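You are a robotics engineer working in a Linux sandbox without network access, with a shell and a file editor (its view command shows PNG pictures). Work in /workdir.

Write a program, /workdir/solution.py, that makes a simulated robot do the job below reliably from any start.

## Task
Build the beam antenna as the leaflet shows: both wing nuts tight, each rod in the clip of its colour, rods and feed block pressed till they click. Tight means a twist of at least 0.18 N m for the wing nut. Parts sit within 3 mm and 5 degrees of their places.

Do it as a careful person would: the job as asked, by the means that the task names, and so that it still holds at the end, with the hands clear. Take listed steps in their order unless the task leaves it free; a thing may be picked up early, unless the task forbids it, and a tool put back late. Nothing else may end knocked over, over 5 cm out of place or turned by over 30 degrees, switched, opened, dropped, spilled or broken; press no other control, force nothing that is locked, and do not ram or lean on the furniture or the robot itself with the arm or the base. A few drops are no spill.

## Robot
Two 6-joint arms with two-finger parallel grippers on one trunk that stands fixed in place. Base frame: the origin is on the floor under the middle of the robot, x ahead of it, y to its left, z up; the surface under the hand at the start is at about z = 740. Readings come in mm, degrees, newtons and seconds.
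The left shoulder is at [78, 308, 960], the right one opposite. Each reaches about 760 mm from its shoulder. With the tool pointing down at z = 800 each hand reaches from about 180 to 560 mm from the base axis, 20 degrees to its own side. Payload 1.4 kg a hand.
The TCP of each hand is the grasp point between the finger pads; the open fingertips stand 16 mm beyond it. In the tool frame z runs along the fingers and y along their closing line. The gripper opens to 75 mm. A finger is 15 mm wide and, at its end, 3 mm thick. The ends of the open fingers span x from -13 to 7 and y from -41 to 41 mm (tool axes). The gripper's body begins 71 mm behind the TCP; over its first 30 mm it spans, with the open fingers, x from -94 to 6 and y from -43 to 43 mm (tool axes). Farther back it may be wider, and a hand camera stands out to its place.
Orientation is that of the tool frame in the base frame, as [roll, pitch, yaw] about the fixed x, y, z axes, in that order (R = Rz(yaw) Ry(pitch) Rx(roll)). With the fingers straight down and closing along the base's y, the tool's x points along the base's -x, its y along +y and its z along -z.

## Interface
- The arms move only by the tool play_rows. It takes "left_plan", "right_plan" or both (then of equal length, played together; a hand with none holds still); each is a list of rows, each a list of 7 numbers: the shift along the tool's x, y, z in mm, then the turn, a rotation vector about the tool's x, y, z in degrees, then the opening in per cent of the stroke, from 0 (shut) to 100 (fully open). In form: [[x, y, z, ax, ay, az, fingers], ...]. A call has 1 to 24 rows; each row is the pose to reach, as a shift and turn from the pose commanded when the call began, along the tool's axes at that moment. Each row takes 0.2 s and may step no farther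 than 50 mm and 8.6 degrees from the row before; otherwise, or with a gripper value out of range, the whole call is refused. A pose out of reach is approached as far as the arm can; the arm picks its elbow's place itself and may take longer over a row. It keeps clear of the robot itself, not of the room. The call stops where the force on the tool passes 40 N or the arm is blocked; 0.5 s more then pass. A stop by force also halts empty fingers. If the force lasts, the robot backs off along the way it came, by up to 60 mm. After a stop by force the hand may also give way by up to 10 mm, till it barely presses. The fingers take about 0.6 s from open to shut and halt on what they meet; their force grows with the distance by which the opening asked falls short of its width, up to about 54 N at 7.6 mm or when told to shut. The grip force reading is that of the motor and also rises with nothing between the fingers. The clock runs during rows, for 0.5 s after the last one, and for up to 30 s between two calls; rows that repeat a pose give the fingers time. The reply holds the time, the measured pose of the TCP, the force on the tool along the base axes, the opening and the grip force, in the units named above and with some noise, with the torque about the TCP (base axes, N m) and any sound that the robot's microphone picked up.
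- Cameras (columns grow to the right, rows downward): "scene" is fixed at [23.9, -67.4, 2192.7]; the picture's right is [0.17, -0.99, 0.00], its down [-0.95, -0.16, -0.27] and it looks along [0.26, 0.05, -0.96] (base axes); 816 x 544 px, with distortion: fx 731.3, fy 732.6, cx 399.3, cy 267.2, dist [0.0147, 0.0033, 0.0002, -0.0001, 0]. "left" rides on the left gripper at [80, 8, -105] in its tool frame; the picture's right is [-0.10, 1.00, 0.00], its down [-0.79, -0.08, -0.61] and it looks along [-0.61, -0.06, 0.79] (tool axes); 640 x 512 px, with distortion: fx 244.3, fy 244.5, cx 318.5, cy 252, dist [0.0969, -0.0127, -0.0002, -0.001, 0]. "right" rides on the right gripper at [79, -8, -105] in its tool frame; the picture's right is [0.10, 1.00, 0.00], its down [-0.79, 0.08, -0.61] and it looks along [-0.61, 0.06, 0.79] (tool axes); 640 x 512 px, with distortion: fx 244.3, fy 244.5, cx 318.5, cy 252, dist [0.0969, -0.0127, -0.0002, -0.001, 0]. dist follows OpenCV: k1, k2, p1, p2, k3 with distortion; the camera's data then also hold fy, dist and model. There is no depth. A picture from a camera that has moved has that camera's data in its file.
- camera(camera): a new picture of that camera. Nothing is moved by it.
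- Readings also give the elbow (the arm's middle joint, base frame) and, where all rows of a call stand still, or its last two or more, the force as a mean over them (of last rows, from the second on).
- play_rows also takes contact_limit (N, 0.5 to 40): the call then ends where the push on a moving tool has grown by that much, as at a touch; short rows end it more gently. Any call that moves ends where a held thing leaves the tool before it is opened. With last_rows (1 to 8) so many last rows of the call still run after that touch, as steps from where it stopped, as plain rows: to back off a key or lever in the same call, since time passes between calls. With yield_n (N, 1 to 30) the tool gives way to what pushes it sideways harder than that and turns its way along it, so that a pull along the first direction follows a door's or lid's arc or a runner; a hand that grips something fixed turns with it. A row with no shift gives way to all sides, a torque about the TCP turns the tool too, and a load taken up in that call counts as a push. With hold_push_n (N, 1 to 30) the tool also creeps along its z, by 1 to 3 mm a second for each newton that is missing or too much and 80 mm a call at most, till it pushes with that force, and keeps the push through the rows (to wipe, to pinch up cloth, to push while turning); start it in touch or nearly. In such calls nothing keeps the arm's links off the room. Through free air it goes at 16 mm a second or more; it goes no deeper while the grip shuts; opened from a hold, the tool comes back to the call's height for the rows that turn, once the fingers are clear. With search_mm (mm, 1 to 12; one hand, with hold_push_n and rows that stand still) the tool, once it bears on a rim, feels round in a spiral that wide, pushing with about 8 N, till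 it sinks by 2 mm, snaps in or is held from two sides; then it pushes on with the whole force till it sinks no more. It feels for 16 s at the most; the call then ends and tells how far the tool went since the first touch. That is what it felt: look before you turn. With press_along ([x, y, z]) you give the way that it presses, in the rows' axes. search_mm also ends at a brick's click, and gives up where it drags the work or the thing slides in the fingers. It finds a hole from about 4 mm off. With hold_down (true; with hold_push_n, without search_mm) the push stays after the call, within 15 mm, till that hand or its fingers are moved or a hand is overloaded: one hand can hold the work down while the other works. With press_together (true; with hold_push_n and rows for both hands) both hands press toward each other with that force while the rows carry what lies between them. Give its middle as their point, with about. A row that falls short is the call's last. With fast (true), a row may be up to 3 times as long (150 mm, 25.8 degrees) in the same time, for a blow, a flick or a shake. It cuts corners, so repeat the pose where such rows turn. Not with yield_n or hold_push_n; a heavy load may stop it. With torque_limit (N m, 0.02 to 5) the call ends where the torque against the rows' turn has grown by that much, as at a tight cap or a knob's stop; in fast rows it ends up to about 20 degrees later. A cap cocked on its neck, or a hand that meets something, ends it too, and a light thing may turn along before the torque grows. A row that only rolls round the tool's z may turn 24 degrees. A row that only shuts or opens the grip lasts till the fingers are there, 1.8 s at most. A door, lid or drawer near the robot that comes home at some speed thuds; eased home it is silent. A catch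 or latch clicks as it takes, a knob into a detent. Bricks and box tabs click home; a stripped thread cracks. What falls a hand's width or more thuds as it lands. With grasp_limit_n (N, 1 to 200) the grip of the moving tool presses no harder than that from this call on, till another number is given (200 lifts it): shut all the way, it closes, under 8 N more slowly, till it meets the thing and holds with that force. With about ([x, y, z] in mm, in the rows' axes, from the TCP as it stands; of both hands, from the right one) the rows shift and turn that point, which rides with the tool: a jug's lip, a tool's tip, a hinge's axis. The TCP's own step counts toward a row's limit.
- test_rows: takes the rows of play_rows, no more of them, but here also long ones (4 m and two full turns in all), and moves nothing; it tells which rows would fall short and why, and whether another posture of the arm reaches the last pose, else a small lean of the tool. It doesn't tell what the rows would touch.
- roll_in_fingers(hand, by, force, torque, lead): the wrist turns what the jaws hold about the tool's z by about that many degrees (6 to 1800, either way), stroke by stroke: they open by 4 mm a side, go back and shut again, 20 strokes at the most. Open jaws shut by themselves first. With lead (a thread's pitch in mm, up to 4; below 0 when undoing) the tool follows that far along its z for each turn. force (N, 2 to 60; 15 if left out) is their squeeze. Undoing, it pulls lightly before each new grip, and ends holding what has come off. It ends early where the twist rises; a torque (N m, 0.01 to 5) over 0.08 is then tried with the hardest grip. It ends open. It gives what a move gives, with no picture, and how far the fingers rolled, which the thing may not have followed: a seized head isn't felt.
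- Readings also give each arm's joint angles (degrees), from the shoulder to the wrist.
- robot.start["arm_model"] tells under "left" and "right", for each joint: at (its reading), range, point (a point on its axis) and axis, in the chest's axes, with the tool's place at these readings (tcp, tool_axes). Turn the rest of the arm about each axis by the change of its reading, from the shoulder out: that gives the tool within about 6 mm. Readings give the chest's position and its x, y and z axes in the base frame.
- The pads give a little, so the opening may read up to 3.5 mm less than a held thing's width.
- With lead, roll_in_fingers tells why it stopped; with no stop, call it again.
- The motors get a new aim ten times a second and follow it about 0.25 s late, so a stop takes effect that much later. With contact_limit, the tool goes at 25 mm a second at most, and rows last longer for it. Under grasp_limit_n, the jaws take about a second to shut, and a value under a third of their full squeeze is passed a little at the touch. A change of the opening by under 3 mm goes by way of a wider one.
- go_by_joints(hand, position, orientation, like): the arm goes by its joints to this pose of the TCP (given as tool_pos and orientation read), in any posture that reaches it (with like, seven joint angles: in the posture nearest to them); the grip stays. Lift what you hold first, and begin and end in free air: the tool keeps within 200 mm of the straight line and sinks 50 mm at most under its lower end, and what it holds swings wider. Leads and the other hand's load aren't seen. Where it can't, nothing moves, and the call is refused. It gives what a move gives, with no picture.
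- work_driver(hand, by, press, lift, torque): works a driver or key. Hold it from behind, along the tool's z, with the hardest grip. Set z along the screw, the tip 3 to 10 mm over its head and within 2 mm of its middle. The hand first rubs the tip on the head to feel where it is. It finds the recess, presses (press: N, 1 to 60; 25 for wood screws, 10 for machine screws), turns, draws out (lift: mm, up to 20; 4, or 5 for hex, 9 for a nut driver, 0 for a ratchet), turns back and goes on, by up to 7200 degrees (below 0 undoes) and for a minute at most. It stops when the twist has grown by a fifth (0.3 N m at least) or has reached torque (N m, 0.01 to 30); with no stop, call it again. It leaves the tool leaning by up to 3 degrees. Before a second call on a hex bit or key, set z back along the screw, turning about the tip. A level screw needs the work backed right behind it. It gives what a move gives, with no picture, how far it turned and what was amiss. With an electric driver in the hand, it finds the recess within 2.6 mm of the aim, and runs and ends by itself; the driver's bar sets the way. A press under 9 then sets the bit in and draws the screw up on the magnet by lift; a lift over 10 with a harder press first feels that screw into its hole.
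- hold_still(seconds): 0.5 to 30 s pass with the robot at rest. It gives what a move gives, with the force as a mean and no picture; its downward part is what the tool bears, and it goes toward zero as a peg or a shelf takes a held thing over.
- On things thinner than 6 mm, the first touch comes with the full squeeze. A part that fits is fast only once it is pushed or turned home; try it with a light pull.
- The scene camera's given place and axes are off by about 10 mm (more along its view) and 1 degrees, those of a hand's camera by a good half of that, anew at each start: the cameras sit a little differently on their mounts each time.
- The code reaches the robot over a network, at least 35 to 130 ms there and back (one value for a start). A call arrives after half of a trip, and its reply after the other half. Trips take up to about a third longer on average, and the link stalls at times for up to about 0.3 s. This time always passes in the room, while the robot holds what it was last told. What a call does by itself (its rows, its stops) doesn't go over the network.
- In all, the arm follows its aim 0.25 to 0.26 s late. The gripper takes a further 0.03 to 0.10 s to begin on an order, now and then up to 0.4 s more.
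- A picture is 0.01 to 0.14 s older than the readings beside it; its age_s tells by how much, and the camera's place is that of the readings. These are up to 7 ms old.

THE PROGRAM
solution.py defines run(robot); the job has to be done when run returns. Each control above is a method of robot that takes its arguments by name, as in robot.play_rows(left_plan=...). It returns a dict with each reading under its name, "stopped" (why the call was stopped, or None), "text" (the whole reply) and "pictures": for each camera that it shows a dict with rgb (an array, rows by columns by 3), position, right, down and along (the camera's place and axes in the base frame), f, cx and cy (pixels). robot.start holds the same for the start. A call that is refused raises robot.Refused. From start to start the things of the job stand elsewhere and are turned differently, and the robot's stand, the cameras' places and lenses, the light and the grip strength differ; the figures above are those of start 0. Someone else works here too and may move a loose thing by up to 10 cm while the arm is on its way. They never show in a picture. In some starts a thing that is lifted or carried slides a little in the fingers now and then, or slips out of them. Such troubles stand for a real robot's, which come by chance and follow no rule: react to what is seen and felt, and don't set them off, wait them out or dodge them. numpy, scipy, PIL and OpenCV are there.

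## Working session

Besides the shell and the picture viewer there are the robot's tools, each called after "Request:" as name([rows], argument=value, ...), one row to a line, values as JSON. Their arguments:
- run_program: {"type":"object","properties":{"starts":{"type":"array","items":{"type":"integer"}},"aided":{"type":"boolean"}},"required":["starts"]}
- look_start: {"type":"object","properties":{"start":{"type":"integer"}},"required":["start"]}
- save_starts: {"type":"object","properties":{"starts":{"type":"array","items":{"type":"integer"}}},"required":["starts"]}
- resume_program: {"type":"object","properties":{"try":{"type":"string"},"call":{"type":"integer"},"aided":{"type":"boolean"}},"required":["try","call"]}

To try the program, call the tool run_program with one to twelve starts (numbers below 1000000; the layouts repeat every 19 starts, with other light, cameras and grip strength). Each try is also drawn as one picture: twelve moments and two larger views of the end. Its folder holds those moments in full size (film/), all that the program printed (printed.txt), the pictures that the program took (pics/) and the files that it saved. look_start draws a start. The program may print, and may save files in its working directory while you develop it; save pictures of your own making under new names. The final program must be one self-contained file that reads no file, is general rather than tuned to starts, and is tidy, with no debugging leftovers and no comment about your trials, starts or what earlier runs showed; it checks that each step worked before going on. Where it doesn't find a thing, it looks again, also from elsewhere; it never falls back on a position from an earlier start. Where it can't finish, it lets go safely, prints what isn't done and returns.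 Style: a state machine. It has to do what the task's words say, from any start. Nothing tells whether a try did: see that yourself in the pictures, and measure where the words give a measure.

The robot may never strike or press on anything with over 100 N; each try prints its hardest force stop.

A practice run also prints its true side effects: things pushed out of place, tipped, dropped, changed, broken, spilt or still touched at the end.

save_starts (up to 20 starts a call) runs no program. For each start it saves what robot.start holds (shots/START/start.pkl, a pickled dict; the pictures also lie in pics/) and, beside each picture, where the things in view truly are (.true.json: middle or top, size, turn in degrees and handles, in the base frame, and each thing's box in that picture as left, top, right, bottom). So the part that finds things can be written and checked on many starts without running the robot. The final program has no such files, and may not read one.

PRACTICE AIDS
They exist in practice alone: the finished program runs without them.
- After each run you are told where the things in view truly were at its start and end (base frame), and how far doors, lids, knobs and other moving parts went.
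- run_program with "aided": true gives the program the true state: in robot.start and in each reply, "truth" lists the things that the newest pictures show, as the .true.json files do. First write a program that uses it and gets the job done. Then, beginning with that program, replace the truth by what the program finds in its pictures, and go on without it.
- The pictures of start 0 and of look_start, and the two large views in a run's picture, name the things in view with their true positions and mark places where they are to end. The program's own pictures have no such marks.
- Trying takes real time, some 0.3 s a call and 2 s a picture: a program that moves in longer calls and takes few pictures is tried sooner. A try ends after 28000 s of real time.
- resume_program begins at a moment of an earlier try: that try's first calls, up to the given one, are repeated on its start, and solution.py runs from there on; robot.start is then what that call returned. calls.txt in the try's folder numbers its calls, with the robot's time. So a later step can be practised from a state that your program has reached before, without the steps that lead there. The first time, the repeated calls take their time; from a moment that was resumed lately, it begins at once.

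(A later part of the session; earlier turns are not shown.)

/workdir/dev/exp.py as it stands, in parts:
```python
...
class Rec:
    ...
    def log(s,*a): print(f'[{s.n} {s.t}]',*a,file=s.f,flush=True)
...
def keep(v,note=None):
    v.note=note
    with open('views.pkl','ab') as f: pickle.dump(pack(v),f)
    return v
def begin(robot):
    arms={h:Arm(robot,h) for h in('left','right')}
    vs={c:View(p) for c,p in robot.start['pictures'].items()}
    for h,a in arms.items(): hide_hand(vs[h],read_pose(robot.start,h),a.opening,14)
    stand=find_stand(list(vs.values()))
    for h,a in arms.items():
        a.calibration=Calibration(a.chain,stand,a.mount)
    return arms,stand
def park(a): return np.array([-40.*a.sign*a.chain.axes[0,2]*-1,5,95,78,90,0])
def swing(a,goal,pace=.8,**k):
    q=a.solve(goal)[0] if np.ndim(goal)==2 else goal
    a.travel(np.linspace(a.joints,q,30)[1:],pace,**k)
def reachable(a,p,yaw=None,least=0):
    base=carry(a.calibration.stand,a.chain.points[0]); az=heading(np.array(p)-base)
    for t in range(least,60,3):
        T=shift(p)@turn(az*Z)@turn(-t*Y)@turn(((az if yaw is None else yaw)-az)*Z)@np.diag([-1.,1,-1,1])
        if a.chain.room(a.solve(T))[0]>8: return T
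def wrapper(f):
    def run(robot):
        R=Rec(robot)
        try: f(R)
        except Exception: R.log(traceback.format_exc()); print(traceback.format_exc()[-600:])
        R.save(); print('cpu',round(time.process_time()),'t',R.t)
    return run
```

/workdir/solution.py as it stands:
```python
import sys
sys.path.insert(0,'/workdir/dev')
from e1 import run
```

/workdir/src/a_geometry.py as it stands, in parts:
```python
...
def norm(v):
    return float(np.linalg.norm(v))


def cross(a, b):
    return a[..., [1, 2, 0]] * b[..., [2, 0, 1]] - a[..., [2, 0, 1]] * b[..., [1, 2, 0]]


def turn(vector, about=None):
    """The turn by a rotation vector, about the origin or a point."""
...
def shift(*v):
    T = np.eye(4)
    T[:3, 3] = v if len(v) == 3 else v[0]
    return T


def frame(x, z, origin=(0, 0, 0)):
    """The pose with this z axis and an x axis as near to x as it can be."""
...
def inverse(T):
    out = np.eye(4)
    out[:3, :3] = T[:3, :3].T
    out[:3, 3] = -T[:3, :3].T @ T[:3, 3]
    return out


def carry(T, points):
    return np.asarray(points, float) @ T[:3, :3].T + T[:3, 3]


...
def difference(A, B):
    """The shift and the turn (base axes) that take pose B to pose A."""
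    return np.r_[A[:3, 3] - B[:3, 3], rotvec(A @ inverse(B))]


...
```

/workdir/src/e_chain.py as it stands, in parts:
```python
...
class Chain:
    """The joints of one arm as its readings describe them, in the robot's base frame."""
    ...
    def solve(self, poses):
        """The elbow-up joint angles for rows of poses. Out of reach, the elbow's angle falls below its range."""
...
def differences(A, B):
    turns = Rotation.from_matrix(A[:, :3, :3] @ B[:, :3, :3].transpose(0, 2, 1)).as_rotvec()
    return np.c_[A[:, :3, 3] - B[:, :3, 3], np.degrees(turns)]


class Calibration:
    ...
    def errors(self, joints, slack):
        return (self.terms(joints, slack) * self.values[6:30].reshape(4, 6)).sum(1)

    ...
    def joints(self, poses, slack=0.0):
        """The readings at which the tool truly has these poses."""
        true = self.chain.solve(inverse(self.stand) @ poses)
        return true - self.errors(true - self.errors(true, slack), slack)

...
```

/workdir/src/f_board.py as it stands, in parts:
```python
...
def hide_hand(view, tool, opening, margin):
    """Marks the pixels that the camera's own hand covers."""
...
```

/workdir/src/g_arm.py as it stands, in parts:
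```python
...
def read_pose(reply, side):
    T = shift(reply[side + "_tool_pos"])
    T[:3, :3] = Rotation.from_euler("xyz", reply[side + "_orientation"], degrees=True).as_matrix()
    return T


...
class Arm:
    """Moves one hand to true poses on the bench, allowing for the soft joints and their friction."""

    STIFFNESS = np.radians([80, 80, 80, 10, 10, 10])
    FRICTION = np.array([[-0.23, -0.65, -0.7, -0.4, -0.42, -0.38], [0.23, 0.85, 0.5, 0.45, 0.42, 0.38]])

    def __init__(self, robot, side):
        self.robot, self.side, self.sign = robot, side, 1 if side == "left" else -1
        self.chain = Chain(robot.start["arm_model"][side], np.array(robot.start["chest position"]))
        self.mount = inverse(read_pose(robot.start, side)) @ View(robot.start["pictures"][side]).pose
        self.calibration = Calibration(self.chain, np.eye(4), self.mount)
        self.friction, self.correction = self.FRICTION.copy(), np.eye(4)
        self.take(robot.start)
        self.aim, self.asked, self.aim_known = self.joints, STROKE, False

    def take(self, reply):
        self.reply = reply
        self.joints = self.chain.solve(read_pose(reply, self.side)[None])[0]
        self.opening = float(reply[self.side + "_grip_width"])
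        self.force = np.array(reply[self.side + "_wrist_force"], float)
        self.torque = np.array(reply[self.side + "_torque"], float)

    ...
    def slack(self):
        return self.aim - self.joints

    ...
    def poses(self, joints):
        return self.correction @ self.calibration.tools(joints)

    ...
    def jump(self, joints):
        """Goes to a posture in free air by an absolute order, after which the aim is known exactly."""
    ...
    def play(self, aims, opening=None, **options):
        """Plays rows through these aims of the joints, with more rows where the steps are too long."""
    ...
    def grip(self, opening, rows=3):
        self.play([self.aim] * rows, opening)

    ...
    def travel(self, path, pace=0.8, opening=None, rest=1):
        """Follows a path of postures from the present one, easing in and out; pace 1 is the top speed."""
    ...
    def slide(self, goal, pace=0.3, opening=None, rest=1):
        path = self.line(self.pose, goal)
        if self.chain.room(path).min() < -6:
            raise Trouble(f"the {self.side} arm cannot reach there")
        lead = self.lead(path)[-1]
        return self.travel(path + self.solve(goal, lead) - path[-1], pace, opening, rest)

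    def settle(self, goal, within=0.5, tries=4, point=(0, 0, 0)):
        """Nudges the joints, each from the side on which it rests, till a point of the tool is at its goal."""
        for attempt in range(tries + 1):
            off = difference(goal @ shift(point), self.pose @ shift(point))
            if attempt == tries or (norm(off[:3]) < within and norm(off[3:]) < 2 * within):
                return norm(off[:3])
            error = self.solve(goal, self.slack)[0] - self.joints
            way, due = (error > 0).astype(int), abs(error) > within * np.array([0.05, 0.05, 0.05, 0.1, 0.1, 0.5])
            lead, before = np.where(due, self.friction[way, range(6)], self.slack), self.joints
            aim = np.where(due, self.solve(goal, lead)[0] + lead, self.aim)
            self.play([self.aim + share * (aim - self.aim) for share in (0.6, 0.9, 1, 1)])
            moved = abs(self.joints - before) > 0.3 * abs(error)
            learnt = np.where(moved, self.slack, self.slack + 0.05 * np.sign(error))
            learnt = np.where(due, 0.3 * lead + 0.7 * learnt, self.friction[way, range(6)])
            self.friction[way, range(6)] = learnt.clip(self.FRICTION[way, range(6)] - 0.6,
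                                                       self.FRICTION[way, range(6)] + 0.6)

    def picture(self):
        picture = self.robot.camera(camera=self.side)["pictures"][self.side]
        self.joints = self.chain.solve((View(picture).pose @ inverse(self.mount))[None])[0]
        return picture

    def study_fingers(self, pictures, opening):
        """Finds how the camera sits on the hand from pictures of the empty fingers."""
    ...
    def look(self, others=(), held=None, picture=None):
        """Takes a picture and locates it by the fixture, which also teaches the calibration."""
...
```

```bash
cd /workdir/dev; cat > jl.py <<'E'
from exp import *
def jointlog(run,h):
    s=int(run.split('start')[1]); st=pickle.load(open(f'../shots/{s}/start.pkl','rb')) if s<38 else None
    calls=pickle.load(open(f'../runs/{run}/calls.pkl','rb')); c=Chain(st['arm_model'][h],np.array(st['chest position'])); C=None; out=[]
    for n,(name,k,r) in enumerate(calls):
        if name=='go_by_joints' and k['hand']==h:
            C=shift(k['position']); C[:3,:3]=Rotation.from_euler('xyz',k['orientation'],degrees=True).as_matrix(); A=c.solve(C[None])
        elif name=='play_rows' and h+'_plan' in k:
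            P=np.array([C@shift(w[:3])@turn(w[3:6]) for w in k[h+'_plan']]); C=P[-1]; A=c.solve(P)
        else: continue
        out.append(dict(n=n+1,aims=A,aim=A[-1],q=c.solve(read_pose(r,h)[None])[0],qr=np.array(r[h+'_joint angles'])[c.used],r=r))
    return out,c
if __name__=='__main__':
    L,c=jointlog('008_start1','left')
    print('pose-derived minus read joints sd',np.std([l['q']-l['qr'] for l in L],0))
    for a,b in zip(L[7:45],L[8:46]):
        print(b['n'],len(b['aims']),' | '.join(f"{b['aim'][j]-a['aim'][j]:5.2f} {b['q'][j]-a['q'][j]:5.2f} {b['aim'][j]-b['q'][j]:5.2f}" for j in range(6)))
E
python3 jl.py
```

```text
pose-derived minus read joints sd [0.03 0.07 0.13 0.09 0.04 0.04]
18 7 -0.11 -0.14 -0.22 | -0.54 -0.23  0.46 | 11.50 11.00 -0.01 | -9.75 -9.37 -0.09 |  0.96  0.53  0.02 |  0.83  0.35  0.23
19 4 -0.00 -0.09 -0.13 | -1.57 -0.16 -0.96 | -1.29 -0.98 -0.33 |  0.92  0.72  0.11 | -0.96 -0.69 -0.26 |  0.00 -0.02  0.25
20 4  0.79  0.34  0.32 | -0.22 -0.08 -1.10 |  1.29  0.16  0.81 | -0.92 -0.21 -0.60 |  0.96  0.23  0.47 |  0.00  0.09  0.16
21 4  0.06  0.18  0.20 | -0.19 -0.39 -0.90 |  0.22  0.97  0.06 | -0.14 -0.70 -0.05 |  0.04  0.62 -0.11 | -0.80 -0.27 -0.38
22 4 -0.85 -0.37 -0.28 |  1.99  0.33  0.76 | -1.25 -0.79 -0.40 |  0.82  0.57  0.21 | -0.89 -0.59 -0.41 | -0.00 -0.19 -0.19
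24 4  0.99  0.38  0.33 |  0.29  0.58  0.47 | -0.90 -1.48  0.18 |  0.59  1.13 -0.34 |  0.00 -0.06 -0.34 |  1.00  0.40  0.42
25 4  0.07  0.02  0.38 | -1.81 -0.06 -1.28 |  0.77 -0.08  1.02 | -0.48 -0.21 -0.61 |  0.52 -0.01  0.19 |  0.00  0.06  0.36
26 4  0.09  0.12  0.35 | -0.27 -0.76 -0.80 |  0.57  1.64 -0.05 | -0.29 -0.93  0.03 |  0.16  0.18  0.17 | -0.00  0.09  0.27
27 4 -0.98 -0.34 -0.29 |  1.86  0.21  0.86 | -1.00 -0.51 -0.54 |  0.34  0.30  0.08 | -0.00 -0.01  0.18 | -0.00 -0.03  0.30
29 4 -0.37 -0.52 -0.15 |  0.11  0.51  0.46 |  0.33 -0.12 -0.09 | -0.39 -0.21 -0.11 | -0.81 -0.59 -0.03 | -1.13 -0.61 -0.22
30 4  0.97  0.48  0.35 | -1.77 -0.07 -1.24 |  0.72 -0.12  0.76 | -0.16  0.19 -0.45 |  0.66  0.37  0.25 |  0.83  0.33  0.28
31 4 -0.86 -0.33 -0.18 | -0.26 -0.43 -1.06 |  0.38  0.50  0.63 | -0.24 -0.34 -0.36 |  0.06  0.15  0.17 | -0.00  0.01  0.28
32 4  0.00 -0.04 -0.14 |  1.81  0.04  0.71 |  0.03  1.22 -0.56 | -0.00 -0.99  0.63 | -0.46 -0.14 -0.16 | -0.00  0.02  0.26
34 4  1.10  0.62  0.33 | -2.46 -0.88 -0.86 |  0.25 -0.04 -0.26 | -0.14  0.25  0.24 |  0.56  0.28  0.11 |  0.00  0.08  0.18
35 4 -0.85 -0.32 -0.20 |  1.85  0.32  0.66 | -0.06 -0.13 -0.19 |  0.25  0.52 -0.03 | -0.42 -0.11 -0.20 | -0.00  0.11  0.07
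36 4 -0.02  0.01 -0.23 | -0.00  0.22  0.44 |  0.16 -0.37  0.34 | -0.56 -0.39 -0.20 | -0.04  0.06 -0.30 |  0.00  0.01  0.07
37 4 -0.06 -0.10 -0.19 | -1.68 -0.09 -1.16 |  0.38  0.21  0.52 |  0.42  0.33 -0.10 | -0.09 -0.25 -0.14 | -0.00 -0.01  0.07
39 4  0.91  0.37  0.35 | -0.28 -0.30 -1.14 |  0.59  0.49  0.61 |  0.00  0.15 -0.26 |  0.43  0.27  0.02 | -0.00  0.01  0.07
40 4  0.01  0.06  0.31 | -0.07 -0.49 -0.71 |  0.13  0.89 -0.15 | -0.56 -0.93  0.12 | -0.39 -0.11 -0.26 | -0.52 -0.40 -0.06
41 4 -0.88 -0.34 -0.24 |  1.92  0.47  0.74 | -0.86 -0.59 -0.41 |  0.20  0.40 -0.08 | -0.06 -0.06 -0.27 |  0.64  0.20  0.38
42 4 -0.02 -0.04 -0.22 |  0.05  0.08  0.70 | -0.14 -0.20 -0.36 | -0.00 -0.11  0.03 | -0.02 -0.03 -0.26 |  0.00 -0.08  0.45
44 9 11.73 11.25  0.26 |  4.75  4.39  1.06 | -13.21 -12.39 -1.18 | -6.71 -6.69  0.01 | -0.94 -1.01 -0.19 | 11.64 11.61  0.48
46 6  0.21  0.20  0.27 | -0.03  0.24  0.79 |  9.75  8.04  0.53 | -9.15 -8.61 -0.54 |  0.38  0.17  0.01 |  0.14  0.30  0.32
47 4 -0.86 -0.33 -0.26 |  0.00 -0.01  0.80 | -0.00  1.18 -0.65 |  0.00 -0.76  0.22 | -0.38 -0.07 -0.29 |  0.00  0.14  0.18
48 4 -0.02 -0.02 -0.26 |  0.10  0.23  0.67 | -0.48 -0.67 -0.46 | -0.10  0.31 -0.19 | -0.02 -0.04 -0.28 | -0.53 -0.06 -0.29
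49 4 -0.00 -0.03 -0.23 | -1.75 -0.06 -1.02 | -0.07 -0.77  0.24 |  0.27  0.42 -0.35 | -0.00 -0.03 -0.25 | -0.13 -0.27 -0.15
50 4  0.88  0.36  0.30 | -0.12 -0.30 -0.85 |  0.35  0.57  0.02 | -0.40 -0.61 -0.14 |  0.40  0.03  0.12 |  0.00 -0.08 -0.07
52 4 -1.35 -0.84 -0.22 |  1.42 -0.03  0.60 |  0.88  0.84  0.07 | -0.36 -0.41 -0.08 | -0.69 -0.32 -0.25 | -0.30 -0.37  0.00
53 4  0.88  0.38  0.28 | -1.68 -0.09 -0.99 |  0.07  0.05  0.09 |  0.05 -0.02 -0.01 |  0.46  0.09  0.12 |  0.58  0.22  0.36
54 4 -0.85 -0.37 -0.20 | -0.07 -0.40 -0.66 |  0.04  0.71 -0.58 |  0.12 -0.30  0.41 |  0.00  0.02  0.09 |  0.00  0.03  0.33
55 4  0.83  0.39  0.24 |  1.68  0.21  0.81 | -0.22 -0.42 -0.38 |  0.32  0.55  0.19 | -0.00  0.06  0.04 | -0.00  0.19  0.14
57 4  0.41  0.40  0.25 |  1.20  1.05  0.96 | -2.50 -2.03 -0.84 |  1.11  0.84  0.46 |  0.27  0.29  0.02 |  0.00  0.15 -0.01
58 4 -0.00 -0.03  0.28 |  0.14  0.31  0.79 | -0.39 -0.81 -0.42 |  0.17  0.51  0.12 | -0.45 -0.21 -0.22 |  0.00 -0.06  0.05
59 4 -0.00  0.00  0.28 | -1.74 -0.11 -0.84 |  0.60  0.16  0.02 | -0.60 -0.31 -0.16 |  0.37  0.01  0.14 |  0.00 -0.01  0.06
60 4  0.05  0.03  0.30 | -0.06 -0.02 -0.88 |  0.11  0.02  0.11 | -0.00  0.00 -0.16 |  0.13  0.02  0.25 |  0.00  0.02  0.03
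62 4 -0.88 -0.34 -0.24 | -0.51 -0.75 -0.65 |  1.21  1.87 -0.55 | -0.60 -1.08  0.32 |  0.06  0.25  0.06 |  0.00  0.01  0.03
63 4 -0.02 -0.03 -0.23 |  1.80  0.16  0.99 | -0.67 -0.09 -1.14 |  0.41  0.09  0.64 | -0.59 -0.32 -0.20 | -0.00  0.02  0.00
64 4  0.00 -0.04 -0.19 |  0.12  0.00  1.11 | -0.48  0.04 -1.65 |  0.34 -0.04  1.02 |  0.00 -0.02 -0.18 | -0.00 -0.03  0.03
```

```bash
cd /workdir; cat > dev/e2.py <<'E'
from exp import *
def main(R):
    a=Arm(R,'left')
    def series(tag,n=12):
        out=[]
        for k in range(n):
            r=R.test_rows(left_plan=[[0,0,0,0,0,0,100]])
            if 'left_tool_pos' not in r: r=R.hold_still(seconds=.5)
            a.take(r); out.append(np.r_[r['t'],a.slack])
        R.log(tag,'\n',np.array(out))
    a.jump(np.array([20.,30,70,50,90,20]))
    for q0 in ([20.,50,48,45,90,20],[10.,35,80,60,90,0]):
        q0=np.array(q0); swing(a,q0); R.log('arrive',a.slack); series('after swing',6)
        a.travel(np.linspace(q0,q0+[0,0,6,-6,0,0],5)[1:],.3); R.log('arrive',a.slack); series('after slide',6)
        for j in (1,2,3):
            out=[]; base=a.aim.copy(); q=a.joints.copy()
            for d in list(np.arange(1,11)*.25)+list(2.5-np.arange(1,13)*.25):
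                t=base+np.eye(6)[j]*d; a.play([(a.aim+t)/2,t,t]); out.append(np.r_[d,(a.joints-q)[1:4],a.slack[1:4]])
            R.log('ramp',j+1,'\n',np.array(out))
run=wrapper(main)
E
sed -i 's/from e1/from e2/' solution.py
```

```text
(no output)
```

Request:
run_program(starts=[1])

```text
start 1: the program ran to its end; ended at 190 s after 185 calls; force stops 0; side effects: none; picture: runs/009_start1/film.png
truly, at the start (base frame, mm): mast bracket middle [425.0, 64.0, 758.0], turned -20.0 degrees; black antenna rod middle [500.0, 208.0, 768.0], turned 0.0 degrees; white antenna rod middle [421.0, -575.0, 757.0], turned 16.0 degrees; brown antenna rod middle [723.0, 187.0, 752.0], turned -15.0 degrees; red antenna rod middle [536.0, -489.0, 762.0], turned 22.0 degrees; orange antenna rod middle [395.0, 236.0, 764.0], turned -138.0 degrees; yellow antenna rod middle [495.0, -307.0, 764.0], turned 157.0 degrees; green antenna rod middle [570.0, 208.0, 768.0], turned 0.0 degrees; blue antenna rod middle [349.0, -503.0, 752.0], turned -170.0 degrees; purple feed block middle [665.0, -422.0, 767.0], turned -3.0 degrees; wing nut middle [345.0, 29.0, 750.0], turned -36.0 degrees; wing nut middle [405.0, -354.0, 762.0], turned -174.0 degrees; antenna boom middle [560.0, -130.0, 782.0], turned -90.0 degrees; beam antenna work board middle [535.0, -130.0, 759.0], turned -90.0 degrees
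truly, at the end (base frame, mm): mast bracket middle [425.0, 64.0, 758.0], turned -20.0 degrees; black antenna rod middle [500.0, 208.0, 768.0], turned 0.0 degrees; white antenna rod middle [421.0, -575.0, 757.0], turned 16.0 degrees; brown antenna rod middle [723.0, 187.0, 752.0], turned -15.0 degrees; red antenna rod middle [536.0, -489.0, 762.0], turned 22.0 degrees; orange antenna rod middle [395.0, 236.0, 764.0], turned -138.0 degrees; yellow antenna rod middle [495.0, -307.0, 764.0], turned 157.0 degrees; green antenna rod middle [570.0, 208.0, 768.0], turned 0.0 degrees; blue antenna rod middle [349.0, -503.0, 752.0], turned -170.0 degrees; purple feed block middle [665.0, -422.0, 767.0], turned -3.0 degrees; wing nut middle [345.0, 29.0, 750.0], turned -36.0 degrees; wing nut middle [405.0, -354.0, 762.0], turned -174.0 degrees; teal t-shirt middle [479.0, 485.0, 778.0], its own corners (two of the hem, then the upper outer ends) [[488.0, 607.0, 746.0], [469.0, 459.0, 745.0], [536.0, 479.0, 745.0], [503.0, 523.0, 750.0]], the middle of its top edge [505.0, 527.0, 770.0], 18% lying open; laundry basket middle [475.0, 490.0, 780.0], turned -90.0 degrees; antenna boom middle [560.0, -130.0, 782.0], turned -90.0 degrees; beam antenna work board middle [535.0, -130.0, 759.0], turned -90.0 degrees
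cpu 1 t 190.5
```

```bash
cd /workdir; cat runs/009_start1/log.txt | head -100
```

```text
[2 3.2] arrive [-0.01  1.07 -0.73 -0.01 -0.13 -0.25]
[14 9.9] after swing 
 [[ 4.3  -0.    1.04 -0.7  -0.02 -0.13 -0.24]
 [ 5.4  -0.02  1.06 -0.77  0.03 -0.14 -0.25]
 [ 6.5  -0.02  1.06 -0.77  0.03 -0.14 -0.25]
 [ 7.6  -0.01  1.03 -0.7   0.   -0.14 -0.25]
 [ 8.8  -0.01  1.03 -0.7   0.   -0.14 -0.25]
 [ 9.9  -0.01  1.03 -0.7   0.   -0.14 -0.25]]
[15 11.6] arrive [ 0.23  0.5  -0.02 -0.14  0.21  0.16]
[27 18.3] after slide 
 [[12.8   0.22  0.53 -0.1  -0.09  0.21  0.16]
 [13.9   0.22  0.53 -0.12 -0.07  0.21  0.16]
 [15.    0.21  0.55 -0.18 -0.03  0.2   0.15]
 [16.1   0.21  0.55 -0.2  -0.01  0.2   0.15]
 [17.2   0.21  0.58 -0.28  0.04  0.2   0.14]
 [18.3   0.18  0.48 -0.1  -0.04  0.18  0.13]]
[49 44.1] ramp 2 
 [[ 0.25  0.13  0.05  0.13  0.6  -0.15 -0.17]
 [ 0.5   0.19 -0.05  0.16  0.79 -0.06 -0.2 ]
 [ 0.75  0.14  0.34 -0.14  1.09 -0.45  0.11]
 [ 1.    0.19  0.75 -0.72  1.29 -0.85  0.68]
 [ 1.25  0.8   0.51 -0.54  0.93 -0.61  0.5 ]
 [ 1.5   0.8   0.6  -0.63  1.18 -0.7   0.59]
 [ 1.75  1.1   0.88 -0.67  1.13 -0.98  0.63]
 [ 2.    1.22  0.67 -0.59  1.26 -0.77  0.55]
 [ 2.25  1.83  0.69 -0.31  0.9  -0.79  0.28]
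 [ 2.5   1.89  0.56 -0.24  1.09 -0.66  0.21]
 [ 2.25  1.92  0.49 -0.17  0.81 -0.59  0.13]
 [ 2.    1.94  0.13 -0.21  0.54 -0.24  0.17]
 [ 1.75  1.96  0.11 -0.08  0.27 -0.21  0.04]
 [ 1.5   1.81  0.18 -0.1   0.17 -0.28  0.06]
 [ 1.25  1.93 -0.26  0.17 -0.2   0.16 -0.21]
 [ 1.    1.82 -0.08 -0.16 -0.34 -0.02  0.12]
 [ 0.75  1.8  -0.06 -0.16 -0.57 -0.04  0.12]
 [ 0.5   1.82 -0.13 -0.1  -0.84  0.03  0.06]
 [ 0.25  1.91 -0.44  0.36 -1.18  0.33 -0.4 ]
 [ 0.    1.64 -0.29  0.23 -1.16  0.18 -0.27]
 [-0.25  1.62 -0.43  0.4  -1.39  0.33 -0.44]
 [-0.5   1.06 -0.33  0.07 -1.08  0.22 -0.11]]
[71 69.9] ramp 3 
 [[ 0.25 -0.03  0.08 -0.05 -1.05  0.4  -0.06]
 [ 0.5  -0.19  0.56 -0.03 -0.89  0.16 -0.08]
 [ 0.75 -0.27  0.97 -0.27 -0.82  0.01  0.16]
 [ 1.   -0.41  1.37 -0.49 -0.67 -0.14  0.38]
 [ 1.25 -0.39  1.01  0.5  -0.7   0.46 -0.6 ]
 [ 1.5  -0.4   1.1   0.3  -0.68  0.63 -0.41]
 [ 1.75 -0.49  2.3  -0.39 -0.6  -0.33  0.28]
 [ 2.   -0.45  2.29 -0.4  -0.63 -0.06  0.29]
 [ 2.25 -0.39  2.1   0.37 -0.69  0.37 -0.48]
 [ 2.5  -0.4   2.19  0.2  -0.69  0.53 -0.31]
 [ 2.25 -0.46  2.32  0.13 -0.62  0.15 -0.23]
 [ 2.   -0.49  1.94 -0.02 -0.59  0.28 -0.08]
 [ 1.75 -0.5   1.9   0.03 -0.58  0.07 -0.14]
 [ 1.5  -0.5   1.34  0.37 -0.58  0.38 -0.48]
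 [ 1.25 -0.48  0.96  0.51 -0.6   0.51 -0.62]
 [ 1.   -0.53  0.65  0.53 -0.55  0.57 -0.64]
 [ 0.75 -0.54  0.69  0.5  -0.54  0.28 -0.61]
 [ 0.5  -0.52  0.6   0.27 -0.56  0.13 -0.38]
 [ 0.25 -0.51  0.25  0.38 -0.58  0.22 -0.49]
 [ 0.   -0.52  0.07  0.36 -0.57  0.15 -0.47]
 [-0.25 -0.59  0.21  0.2  -0.5  -0.24 -0.31]
 [-0.5  -0.54 -0.6   0.39 -0.55  0.32 -0.5 ]]
[93 95.7] ramp 4 
 [[ 0.25  0.03 -0.1   0.07 -0.58  0.42 -0.32]
 [ 0.5  -0.09  0.61 -0.09 -0.46 -0.3   0.09]
 [ 0.75 -0.07  0.56 -0.05 -0.47 -0.24  0.3 ]
 [ 1.   -0.07  0.28  0.69 -0.48  0.04 -0.19]
 [ 1.25 -0.05  0.22  0.73 -0.5   0.1   0.02]
 [ 1.5  -0.05  0.31  1.04 -0.5   0.01 -0.04]
 [ 1.75 -0.03  0.18  1.14 -0.52  0.14  0.1 ]
 [ 2.   -0.1   0.41  1.34 -0.44 -0.09  0.16]
 [ 2.25 -0.13  0.48  1.29 -0.41 -0.17  0.46]
 [ 2.5  -0.04  0.31  1.72 -0.51  0.01  0.28]
 [ 2.25  0.04  0.14  1.9  -0.58  0.18 -0.15]
 [ 2.   -0.06  0.34  1.67 -0.49 -0.02 -0.17]
 [ 1.75 -0.15  0.02  1.86 -0.4   0.3  -0.62]
 [ 1.5  -0.13  0.02  1.85 -0.41  0.3  -0.85]
 [ 1.25 -0.06 -0.05  1.11 -0.48  0.37 -0.36]
 [ 1.   -0.1   0.04  1.06 -0.44  0.28 -0.56]
 [ 0.75 -0.08 -0.02  1.1  -0.46  0.34 -0.85]
 [ 0.5  -0.15 -0.02  0.26 -0.4   0.34 -0.26]
 [ 0.25 -0.1  -0.03  0.26 -0.45  0.35 -0.51]
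 [ 0.   -0.07 -0.1   0.17 -0.48  0.42 -0.67]
 [-0.25 -0.12 -0.03 -0.07 -0.42  0.35 -0.69]
 [-0.5  -0.11 -0.43 -0.33 -0.44  0.75 -0.67]]
[94 98.3] arrive [-0.41 -0.93  0.61  0.32 -0.21 -0.36]
[106 105.0] after swing 
 [[ 99.4   -0.41  -0.91   0.57   0.34  -0.21  -0.37]
 [100.5   -0.4   -0.9    0.56   0.34  -0.21  -0.35]
 [101.7   -0.4   -0.88   0.53   0.35  -0.21  -0.36]
 [102.8   -0.39  -0.88   0.52   0.36  -0.21  -0.34]
 [103.9   -0.39  -0.85   0.48   0.37  -0.21  -0.34]
 [105.    -0.38  -0.85   0.48   0.37  -0.21  -0.33]]
[107 106.6] arrive [-0.25 -0.83  0.75 -0.47  0.41  0.25]
[119 113.3] after slide 
 [[107.7   -0.24  -0.82   0.74  -0.47   0.41   0.27]
 [108.8   -0.24  -0.8    0.71  -0.46   0.41   0.26]
 [109.9   -0.24  -0.8    0.71  -0.46   0.41   0.26]
 [111.1   -0.23  -0.78   0.67  -0.44   0.42   0.28]
 [112.2   -0.23  -0.78   0.67  -0.44   0.42   0.28]
```

```bash
cd /workdir; cat > dev/e2.py <<'E'
from exp import *
def main(R):
    a=Arm(R,'left'); rng=np.random.default_rng(1)
    a.jump(np.array([20.,30,70,50,90,20]))
    band=np.array([.3,.95,.55,.4,.35,.35])
    variants={'p4 1.3-.5':(4,1.3,.5,16,band),'p2 1.6-.5':(2,1.6,.5,14,band),'p2 2.5-.6':(2,2.5,.6,14,band),'p4 1.0-.6':(4,1.,.6,12,band),'p2 alt':(2,1.8,.5,14,band*[1,1,-1,-1,1,1]),'p2 short':(2,1.8,.6,8,band)}
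    for q0 in ([20.,52,50,42,90,20],[10.,35,85,50,90,0]):
        q0=np.array(q0); swing(a,q0); T0=a.pose
        for name,(per,hi,lo,n,b) in variants.items():
            E=[]; k=np.arange(n); wave=np.where(k%per<per/2,1,-1)*np.linspace(hi,lo,n)
            for i in range(7):
                G=shift(rng.normal(size=3)*3)@T0; q=a.solve(G)[0]
                a.play(np.vstack([q+wave[:,None]*b,q])); E.append(difference(a.pose,G))
            E=np.array(E); R.log(name.ljust(10),'mean',E.mean(0),'sd',E.std(0,ddof=1))
run=wrapper(main)
E
```

```text
(no output)
```

Request:
run_program(starts=[1,2])

```text
start 1: the program ran to its end; ended at 303 s after 87 calls; force stops 0; side effects: none; picture: runs/010_start1/film.png
truly, at the start (base frame, mm): mast bracket middle [425.0, 64.0, 758.0], turned -20.0 degrees; black antenna rod middle [500.0, 208.0, 768.0], turned 0.0 degrees; white antenna rod middle [421.0, -575.0, 757.0], turned 16.0 degrees; brown antenna rod middle [723.0, 187.0, 752.0], turned -15.0 degrees; red antenna rod middle [536.0, -489.0, 762.0], turned 22.0 degrees; orange antenna rod middle [395.0, 236.0, 764.0], turned -138.0 degrees; yellow antenna rod middle [495.0, -307.0, 764.0], turned 157.0 degrees; green antenna rod middle [570.0, 208.0, 768.0], turned 0.0 degrees; blue antenna rod middle [349.0, -503.0, 752.0], turned -170.0 degrees; purple feed block middle [665.0, -422.0, 767.0], turned -3.0 degrees; wing nut middle [345.0, 29.0, 750.0], turned -36.0 degrees; wing nut middle [405.0, -354.0, 762.0], turned -174.0 degrees; antenna boom middle [560.0, -130.0, 782.0], turned -90.0 degrees; beam antenna work board middle [535.0, -130.0, 759.0], turned -90.0 degrees
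truly, at the end (base frame, mm): mast bracket middle [425.0, 64.0, 758.0], turned -20.0 degrees; black antenna rod middle [500.0, 208.0, 768.0], turned 0.0 degrees; white antenna rod middle [421.0, -575.0, 757.0], turned 16.0 degrees; brown antenna rod middle [723.0, 187.0, 752.0], turned -15.0 degrees; red antenna rod middle [536.0, -489.0, 762.0], turned 22.0 degrees; orange antenna rod middle [395.0, 236.0, 764.0], turned -138.0 degrees; yellow antenna rod middle [495.0, -307.0, 764.0], turned 157.0 degrees; green antenna rod middle [570.0, 208.0, 768.0], turned 0.0 degrees; blue antenna rod middle [349.0, -503.0, 752.0], turned -170.0 degrees; purple feed block middle [665.0, -422.0, 767.0], turned -3.0 degrees; wing nut middle [345.0, 29.0, 750.0], turned -36.0 degrees; wing nut middle [405.0, -354.0, 762.0], turned -174.0 degrees; teal t-shirt middle [479.0, 485.0, 778.0], its own corners (two of the hem, then the upper outer ends) [[488.0, 607.0, 746.0], [469.0, 459.0, 745.0], [536.0, 479.0, 745.0], [503.0, 523.0, 750.0]], the middle of its top edge [505.0, 527.0, 770.0], 18% lying open; laundry basket middle [475.0, 490.0, 780.0], turned -90.0 degrees; antenna boom middle [560.0, -130.0, 782.0], turned -90.0 degrees; beam antenna work board middle [535.0, -130.0, 759.0], turned -90.0 degrees
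cpu 1 t 302.6

start 2: the program ran to its end; ended at 302 s after 87 calls; force stops 0; side effects: none; picture: runs/010_start2/film.png
truly, at the start (base frame, mm): mast bracket middle [430.0, -113.0, 758.0], turned -107.0 degrees; black antenna rod middle [450.0, 158.0, 768.0], turned 0.0 degrees; white antenna rod middle [329.0, -516.0, 768.0], turned 14.0 degrees; brown antenna rod middle [545.0, 150.0, 764.0], turned -6.0 degrees; red antenna rod middle [449.0, -585.0, 764.0], turned 164.0 degrees; orange antenna rod middle [697.0, 145.0, 750.0], turned 133.0 degrees; yellow antenna rod middle [637.0, -187.0, 764.0], turned 179.0 degrees; green antenna rod middle [330.0, 185.0, 764.0], turned 153.0 degrees; blue antenna rod middle [393.0, -375.0, 764.0], turned -88.0 degrees; purple feed block middle [558.0, -491.0, 762.0], turned 133.0 degrees; wing nut middle [559.0, -173.0, 762.0], turned -52.0 degrees; wing nut middle [514.0, -461.0, 762.0], turned 36.0 degrees; antenna boom middle [510.0, -180.0, 782.0], turned -90.0 degrees; beam antenna work board middle [485.0, -180.0, 759.0], turned -90.0 degrees
truly, at the end (base frame, mm): mast bracket middle [430.0, -113.0, 758.0], turned -107.0 degrees; black antenna rod middle [450.0, 158.0, 768.0], turned 0.0 degrees; white antenna rod middle [329.0, -516.0, 768.0], turned 14.0 degrees; brown antenna rod middle [545.0, 150.0, 764.0], turned -6.0 degrees; red antenna rod middle [449.0, -585.0, 764.0], turned 164.0 degrees; orange antenna rod middle [697.0, 145.0, 750.0], turned 133.0 degrees; yellow antenna rod middle [637.0, -187.0, 764.0], turned 179.0 degrees; green antenna rod middle [330.0, 185.0, 764.0], turned 153.0 degrees; blue antenna rod middle [393.0, -375.0, 764.0], turned -88.0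 degrees; purple feed block middle [558.0, -491.0, 762.0], turned 133.0 degrees; wing nut middle [559.0, -173.0, 762.0], turned -52.0 degrees; wing nut middle [514.0, -461.0, 762.0], turned 36.0 degrees; teal t-shirt middle [429.0, 435.0, 778.0], its own corners (two of the hem, then the upper outer ends) [[438.0, 557.0, 746.0], [419.0, 409.0, 745.0], [486.0, 429.0, 745.0], [453.0, 473.0, 750.0]], the middle of its top edge [455.0, 478.0, 770.0], 18% lying open; laundry basket middle [425.0, 440.0, 780.0], turned -90.0 degrees; folded teal t-shirt middle [688.0, 369.0, 771.0], turned -89.0 degrees; folded teal t-shirt middle [685.0, 372.0, 750.0], turned -91.0 degrees
cpu 1 t 301.6
```

```bash
cd /workdir; cat runs/010_start*/log.txt
```

```text
[9 31.1] p4 1.3-.5  mean [-0.13  0.75 -2.35  0.09  0.26  0.05] sd [0.77 1.02 2.63 0.15 0.21 0.1 ]
[16 56.2] p2 1.6-.5  mean [ 0.05 -0.44 -1.76  0.05  0.12 -0.1 ] sd [0.8  1.3  2.62 0.13 0.33 0.22]
[23 90.0] p2 2.5-.6  mean [ 0.17  0.05 -2.14  0.05  0.08 -0.04] sd [0.62 1.24 1.51 0.08 0.1  0.16]
[30 112.3] p4 1.0-.6  mean [ 0.47  1.08 -1.51  0.07  0.08  0.06] sd [1.33 1.96 3.03 0.13 0.31 0.19]
[37 137.3] p2 alt     mean [-0.13  0.22 -3.38  0.16  0.35  0.08] sd [0.68 0.89 1.36 0.11 0.16 0.04]
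[44 155.4] p2 short   mean [-0.19 -0.14 -1.19  0.08  0.15 -0.04] sd [1.39 1.   1.81 0.18 0.34 0.12]
[52 185.8] p4 1.3-.5  mean [-0.29 -0.44 -1.32  0.05  0.23 -0.08] sd [0.65 0.86 0.97 0.08 0.12 0.17]
[59 210.8] p2 1.6-.5  mean [-0.46 -0.47 -1.24  0.05  0.23 -0.1 ] sd [0.49 0.87 0.5  0.12 0.18 0.27]
[66 238.8] p2 2.5-.6  mean [ 0.06  0.1  -1.03  0.07  0.13 -0.08] sd [0.56 1.   0.4  0.06 0.11 0.14]
[73 261.0] p4 1.0-.6  mean [-0.07  0.35 -1.53 -0.09  0.24 -0.01] sd [0.89 1.14 1.56 0.12 0.24 0.11]
[80 286.0] p2 alt     mean [-0.38 -0.47 -2.1  -0.01  0.27 -0.05] sd [0.99 0.64 0.84 0.07 0.17 0.1 ]
[87 302.6] p2 short   mean [ 0.05 -0.21 -1.65  0.06  0.19 -0.1 ] sd [0.99 1.22 0.75 0.11 0.18 0.26]
[9 31.0] p4 1.3-.5  mean [-0.22 -0.17 -0.6  -0.02  0.12 -0.05] sd [0.83 1.59 3.7  0.13 0.35 0.11]
[16 55.9] p2 1.6-.5  mean [ 0.33  0.55 -2.58  0.03  0.21  0.05] sd [1.09 2.01 4.37 0.13 0.3  0.2 ]
[23 89.3] p2 2.5-.6  mean [-0.6   0.23 -1.58 -0.    0.22 -0.02] sd [1.27 1.25 2.78 0.18 0.26 0.08]
[30 111.8] p4 1.0-.6  mean [ 0.18  0.28 -1.12 -0.04  0.17 -0.02] sd [0.95 1.89 2.83 0.08 0.2  0.14]
[37 136.7] p2 alt     mean [-0.7   0.58 -3.1   0.17  0.33 -0.01] sd [0.72 1.06 1.76 0.1  0.2  0.1 ]
[44 154.8] p2 short   mean [-0.99  1.2  -2.85  0.07  0.36  0.01] sd [1.18 1.6  2.14 0.09 0.28 0.19]
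[52 185.4] p4 1.3-.5  mean [-0.3   0.84 -0.62 -0.01  0.07  0.05] sd [1.1  1.04 0.96 0.08 0.2  0.15]
[59 210.3] p2 1.6-.5  mean [-0.33  1.71 -0.81  0.02  0.14  0.14] sd [0.58 1.2  1.11 0.07 0.2  0.1 ]
[66 238.0] p2 2.5-.6  mean [-1.22  0.85 -0.95  0.01  0.18  0.01] sd [1.51 1.25 0.78 0.07 0.14 0.12]
[73 260.1] p4 1.0-.6  mean [-0.36  0.81 -0.37 -0.    0.13  0.02] sd [1.3  0.85 1.45 0.06 0.25 0.08]
[80 285.1] p2 alt     mean [-1.27  0.31 -1.91  0.11  0.34  0.02] sd [1.01 1.14 0.82 0.12 0.25 0.08]
[87 301.6] p2 short   mean [-0.9  -0.03 -1.29  0.02  0.24  0.  ] sd [0.8  0.83 1.3  0.1  0.22 0.19]
```

```bash
cd /workdir
python3 - <<'E'
p='/workdir/src/g_arm.py'; s=open(p).read()
i=s.index("    def settle("); j=s.index("    def picture(")
s=s[:i]+'''    def settle(self, goal, within=0.7, tries=4, point=(0, 0, 0), height=2.0):
        """Nudges the joints, each from the side on which it rests, till a point of the tool is at its goal."""
        for attempt in range(tries + 1):
            off = difference(goal @ shift(point), self.pose @ shift(point))
            if attempt == tries or (norm(off[:2]) < within and abs(off[2]) < height and norm(off[3:]) < 1.5):
                return off
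            error, due = self.nudges(off, point, np.array([within, within, height, 1.5, 1.5, 1.5]))
            lead = np.where(due, self.FRICTION[(error > 0).astype(int), range(6)], self.slack)
            lead = np.where(due & (self.slack * error > 0), (lead + self.slack) / 2, lead)
            play = self.calibration.errors(self.joints, lead) - self.calibration.errors(self.joints, self.slack)
            aim = self.joints + error - play[0] + lead
            self.play([self.aim + share * (aim - self.aim) for share in (0.6, 0.9, 1)])

    def nudges(self, off, point, tolerance):
        """The turns of as few joints as will do, for a small move of a point of the tool."""
        place = self.poses(self.joints + np.vstack([np.zeros(6), 0.1 * np.eye(6)])) @ shift(point)
        J = differences(place[1:], place[:1]).T / 0.1 / tolerance[:, None]
        best = None
        for due in itertools.product((False, True), repeat=6):
            used = J * due
            error = np.linalg.solve(used.T @ used + 0.05 * np.eye(6), used.T @ (off / tolerance))
            flips = np.array(due) * (0.1 + 0.15 * (self.slack * error < 0))
            cost = norm(J @ error - off / tolerance) ** 2 + flips.sum() + 0.05 * error @ error
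            if best is None or cost < best[0]:
                best = cost, error, np.array(due)
        return best[1:]

'''+s[j:]
s=s.replace("self.friction, self.correction = self.FRICTION.copy(), np.eye(4)","self.correction = np.eye(4)")
s=s.replace("self.friction","self.FRICTION")
s=s.replace("[[-0.23, -0.65, -0.7, -0.4, -0.42, -0.38], [0.23, 0.85, 0.5, 0.45, 0.42, 0.38]]","[[-0.24, -0.85, -0.55, -0.35, -0.3, -0.3], [0.26, 0.85, 0.4, 0.35, 0.3, 0.33]]")
open(p,'w').write(s)
E
cat >> dev/exp.py <<'E'
def survey(R,arms,which=('left','right')):
    for a in sorted(arms.values(),key=lambda a:-a.sign*a.reply[a.side+'_tool_pos'][1]):
        a.start=R.start['pictures'][a.side]; keep(a.look(picture=a.start),(a.side,'start')); a.jump(park(a))
    for a in [arms[h] for h in which]:
        pics=[a.start]
        for k,(x,y,z,yaw) in enumerate([(-170,330,900,10),(-20,340,890,-10),(-20,190,890,-25),(-20,40,900,-10),(-170,30,900,-25),(-170,180,890,0)]):
            T=reachable(a,[x,y*a.sign,z],yaw*a.sign)
            if T is None: continue
            swing(a,T,rest=2,opening=75 if k<3 else 20); pics.append(a.picture())
            if k==2: a.study_fingers(pics,75); pics=[pics[-1]]
            keep(a.look(picture=pics[-1]),(a.side,k))
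        a.study_fingers(pics[1:],a.opening); swing(a,park(a),opening=75)
def checkpoint(R,name,arms,**more):
    rob={h:a.robot for h,a in arms.items()}
    for a in arms.values(): a.robot=None; a.reply={k:v for k,v in a.reply.items() if k!='pictures'}
    pickle.dump((R.n,arms,more),open(f'/workdir/dev/cp_{name}.pkl','wb')); print('checkpoint',name,R.n)
    for h,a in arms.items(): a.robot=rob[h]
def restore(R,name):
    n,arms,more=pickle.load(open(f'/workdir/dev/cp_{name}.pkl','rb')); R.n=n
    for a in arms.values(): a.robot=R
    return arms,more
def things(R):
    """bench poses (upright parts) from the truth"""
    T={}
    for t in R.start['truth']: T.setdefault(t['name'],[]).append(t)
    b=np.array(T['antenna boom'][0]['centre'])*[1,1,0]; out={}
    for k,L in T.items():
        n=k.split()[0] if 'rod' in k else {'mast bracket':'bracket','wing nut':'nut','purple feed block':'feed'}.get(k)
        for i,t in enumerate(L):
            if n: out[n+(str(i) if n=='nut' else '')]=shift(np.array(t['centre'])-b)@turn(t['yaw']*Z)@shift(0,0,-t['size'][2]/2)
    return out,b
def tell(R,name,b):
    return [((np.array(t['centre'])-b).tolist(),t['yaw'],t['tilt']) for t in R.truth if name in t['name']]
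def said(r): return {k:v for k,v in r.items() if not k.startswith(('left_','right_','chest','truth','text','pictures','left joints','right joints'))}
def grasp(c,closing,tilt,depth):
    """tool pose in the part frame"""
    y=np.array(closing,float); T=frame(cross(y,-Z),-Z,c)
    return T@turn(tilt*Y*-1)@shift(0,0,depth-16)
def lifted(a,goal,lift=12,pace=.8,**k):
    q=a.solve(goal)[0]; s=np.linspace(0,1,30)[1:,None]
    a.travel(a.joints+(q-a.joints)*(s*s*(3-2*s))+np.sin(np.pi*s)*[0,-lift,lift/3,0,0,0],pace,**k)
def pick(R,a,shape,P,G,width,others=()):
    lifted(a,P@G@shift(0,0,-45),opening=width+18,rest=2)
    v=keep(a.look(),'pre'); P2,f,_=fit(shape,P,[v],[4,4,.5,1,1,5],(10,6,3,2)); R.log('seen',round(f,2),difference(P2,P)); P=P2
    a.slide(P@G,.35); off=a.settle(P@G,1.,3,height=1.2); R.log('at',off)
    a.grip(0,4); R.log('grip',a.opening,a.reply[a.side+'_finger_force'],a.force)
    H=inverse(a.pose)@P; H=shift(0,-carry(H,G[:3,3]+G[:3,2]*16)[1],0)@H
    a.slide(shift(0,0,45)@a.pose,.4,rest=2)
    return inhand(R,a,shape,H)[0]
def inhand(R,a,shape,H,note='held'):
    v=a.look(held=(shape,H)); blind=v.blind; hide_hand(v,v.tool,a.opening,1)
    pose=v.pose; v.pose=a.calibration.mount
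    H2,f,I=fit(shape,H,[v],[2,.5,1.5,1,4,1.5],(6,4,2,2)); v.pose=pose; R.log('in hand',round(f,2),difference(H2@shift(shape.middle),H@shift(shape.middle)),'fixture',round(v.found,2),v.surprise)
    keep(v,(note,H2)); return H2,v
def boomfit(R,v,B,others):
    B2,f,I=fit(BOOM,B,[v],[1,1.5,.3,.1,.3,.2],(4,2,2),others,pivot=v.tool[:3,3]); R.log('boom',round(f,2),carry(B2,v.tool[:3,3])-v.tool[:3,3]); return B2
E
cat > dev/e3.py <<'E'
from exp import *
def main(R):
    arms,stand=begin(R); P,b=things(R); survey(R,arms); a=arms['left']
    checkpoint(R,'survey',arms,P=P,b=b)
    S=SHAPES['bracket']; G=grasp([0,0,8],X,0,3)
    H=pick(R,a,S,P['bracket'],G,15)
    goal=shift(0,189,BOOM_TOP)@turn(90*Z)
    lifted(a,shift(0,0,30)@goal@inverse(H),rest=2)
    H,v=inhand(R,a,S,H); B=boomfit(R,v,np.eye(4),[(S,v.tool@H)])
    for dz in (15,):
        T=shift(0,0,dz)@B@goal@inverse(H); a.slide(T,.25); R.log('settle',a.settle(T,.6,5,H[:3,3]))
    H,v=inhand(R,a,S,H); R.log('off',difference(a.pose@H,B@goal))
    a.slide(shift(0,0,-3)@B@goal@inverse(H),.1); R.log('down',difference(a.pose@H,B@goal),a.force,said(a.reply))
    H,v=inhand(R,a,S,H); R.log(tell(R,'bracket',b))
    if difference(a.pose@H,B@goal)[2]>3:
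        checkpoint(R,'stuck',arms,P=P,b=b,H=H)
        r=R.play_rows(left_plan=[[0,0,0,0,0,0,0]]*4,hold_push_n=5,search_mm=4); a.take(r); a.aim=a.joints; R.log('search',difference(a.pose@H,B@goal),a.force,said(r))
    a.grip(30); a.slide(shift(0,0,50)@a.pose,.4,rest=2); v=keep(a.look(),'after'); R.log(tell(R,'bracket',b))
    a.jump(a.joints)
    S=SHAPES['nut']; nut=min((P['nut0'],P['nut1']),key=lambda T:-T[1,3]); G=grasp([0,0,15],X,0,8)
    H=pick(R,a,S,nut,G,32)
    goal=shift(0,218,STUD_TOP)@turn(90*Z+40*Z)
    lifted(a,shift(0,0,20)@goal@inverse(H),rest=2)
    H,v=inhand(R,a,S,H); B=boomfit(R,v,np.eye(4),[(S,v.tool@H)])
    T=shift(0,0,4)@B@goal@inverse(H); a.slide(T,.25); R.log('settle',a.settle(T,.5,6,H[:3,3]))
    H,v=inhand(R,a,S,H); R.log('off',difference(a.pose@H,B@goal))
    checkpoint(R,'nut',arms,P=P,b=b,H=H,B=B,goal=goal)
    a.slide(shift(0,0,-8)@B@goal@inverse(H),.1); R.log('down',difference(a.pose@H,B@goal),a.force,said(a.reply))
    H,v=inhand(R,a,S,H); R.log(tell(R,'nut',b))
    C=B@goal
    for k in range(1,7):
        T=shift(0,0,-8)@C@turn(-30*k*Z)@inverse(H); q=a.solve(T)[0]; a.play([q+a.lead([q])[0]]*2); R.log('turn',k,difference(a.pose@H,C),a.force,a.torque,said(a.reply))
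    H,v=inhand(R,a,S,H); R.log(tell(R,'nut',b))
    a.play([a.joints]*2); a.grip(50); v=keep(a.look(),'after'); R.log(tell(R,'nut',b))
run=wrapper(main)
E
sed -i 's/from e2/from e3/' solution.py
```

```text
(no output)
```

Request:
run_program(starts=[0], aided=true)

```text
start 0: the program ran to its end; ended at 78 s after 51 calls; force stops 0; side effects: none; picture: runs/011_start0/film.png
truly, at the start (base frame, mm): mast bracket middle [349.0, -61.0, 758.0], turned 78.0 degrees; black antenna rod middle [350.0, 131.0, 768.0], turned 112.0 degrees; white antenna rod middle [565.0, -177.0, 768.0], turned 167.0 degrees; brown antenna rod middle [536.0, 197.0, 764.0], turned 5.0 degrees; red antenna rod middle [492.0, -386.0, 764.0], turned -18.0 degrees; orange antenna rod middle [305.0, 249.0, 764.0], turned 140.0 degrees; yellow antenna rod middle [593.0, -388.0, 764.0], turned 168.0 degrees; green antenna rod middle [547.0, 352.0, 764.0], turned -104.0 degrees; blue antenna rod middle [382.0, -430.0, 764.0], turned -177.0 degrees; purple feed block middle [369.0, -215.0, 767.0], turned 140.0 degrees; wing nut middle [532.0, 28.0, 762.0], turned 104.0 degrees; wing nut middle [389.0, -168.0, 762.0], turned 59.0 degrees; teal t-shirt middle [379.0, 585.0, 778.0], its own corners (two of the hem, then the upper outer ends) [[388.0, 707.0, 746.0], [369.0, 559.0, 745.0], [436.0, 579.0, 745.0], [403.0, 623.0, 750.0]], the middle of its top edge [405.0, 628.0, 770.0], 18% lying open; laundry basket middle [375.0, 590.0, 780.0], turned -90.0 degrees; antenna boom middle [460.0, -30.0, 782.0], turned -90.0 degrees; beam antenna work board middle [435.0, -30.0, 759.0], turned -90.0 degrees
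truly, at the end (base frame, mm): mast bracket middle [459.0, 160.0, 792.0], turned 90.0 degrees; black antenna rod middle [350.0, 131.0, 768.0], turned 112.0 degrees; white antenna rod middle [565.0, -177.0, 768.0], turned 167.0 degrees; brown antenna rod middle [536.0, 197.0, 764.0], turned 5.0 degrees; red antenna rod middle [492.0, -386.0, 764.0], turned -18.0 degrees; orange antenna rod middle [305.0, 249.0, 764.0], turned 140.0 degrees; yellow antenna rod middle [593.0, -388.0, 764.0], turned 168.0 degrees; green antenna rod middle [547.0, 352.0, 764.0], turned -104.0 degrees; blue antenna rod middle [382.0, -430.0, 764.0], turned -177.0 degrees; purple feed block middle [369.0, -215.0, 767.0], turned 140.0 degrees; wing nut middle [532.0, 28.0, 762.0], turned 104.0 degrees; wing nut middle [389.0, -168.0, 762.0], turned 59.0 degrees; beam antenna leaflet middle [750.0, 3.0, 873.0], turned -89.0 degrees; antenna boom middle [460.0, -30.0, 782.0], turned -90.0 degrees; beam antenna work board middle [435.0, -30.0, 759.0], turned -90.0 degrees
checkpoint survey 28
Traceback (most recent call last):
  File "/workdir/dev/exp.py", line 50, in run
    try: f(R)
         ~^^^
  File "/workdir/dev/e3.py", line 21, in main
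    H=pick(R,a,S,nut,G,32)
  File "/workdir/dev/exp.py", line 98, in pick
    a.slide(P@G,.35); off=a.settle(P@G,1.,3,height=1.2); R.log('at',off)
    ~~~~~~~^^^^^^^^^
  File "/workdir/src/g_arm.py", line 130, in slide
    raise Trouble(f"the {self.side} arm cannot reach there")
load.Trouble: the left arm cannot reach there

cpu 7 t 77.8
```

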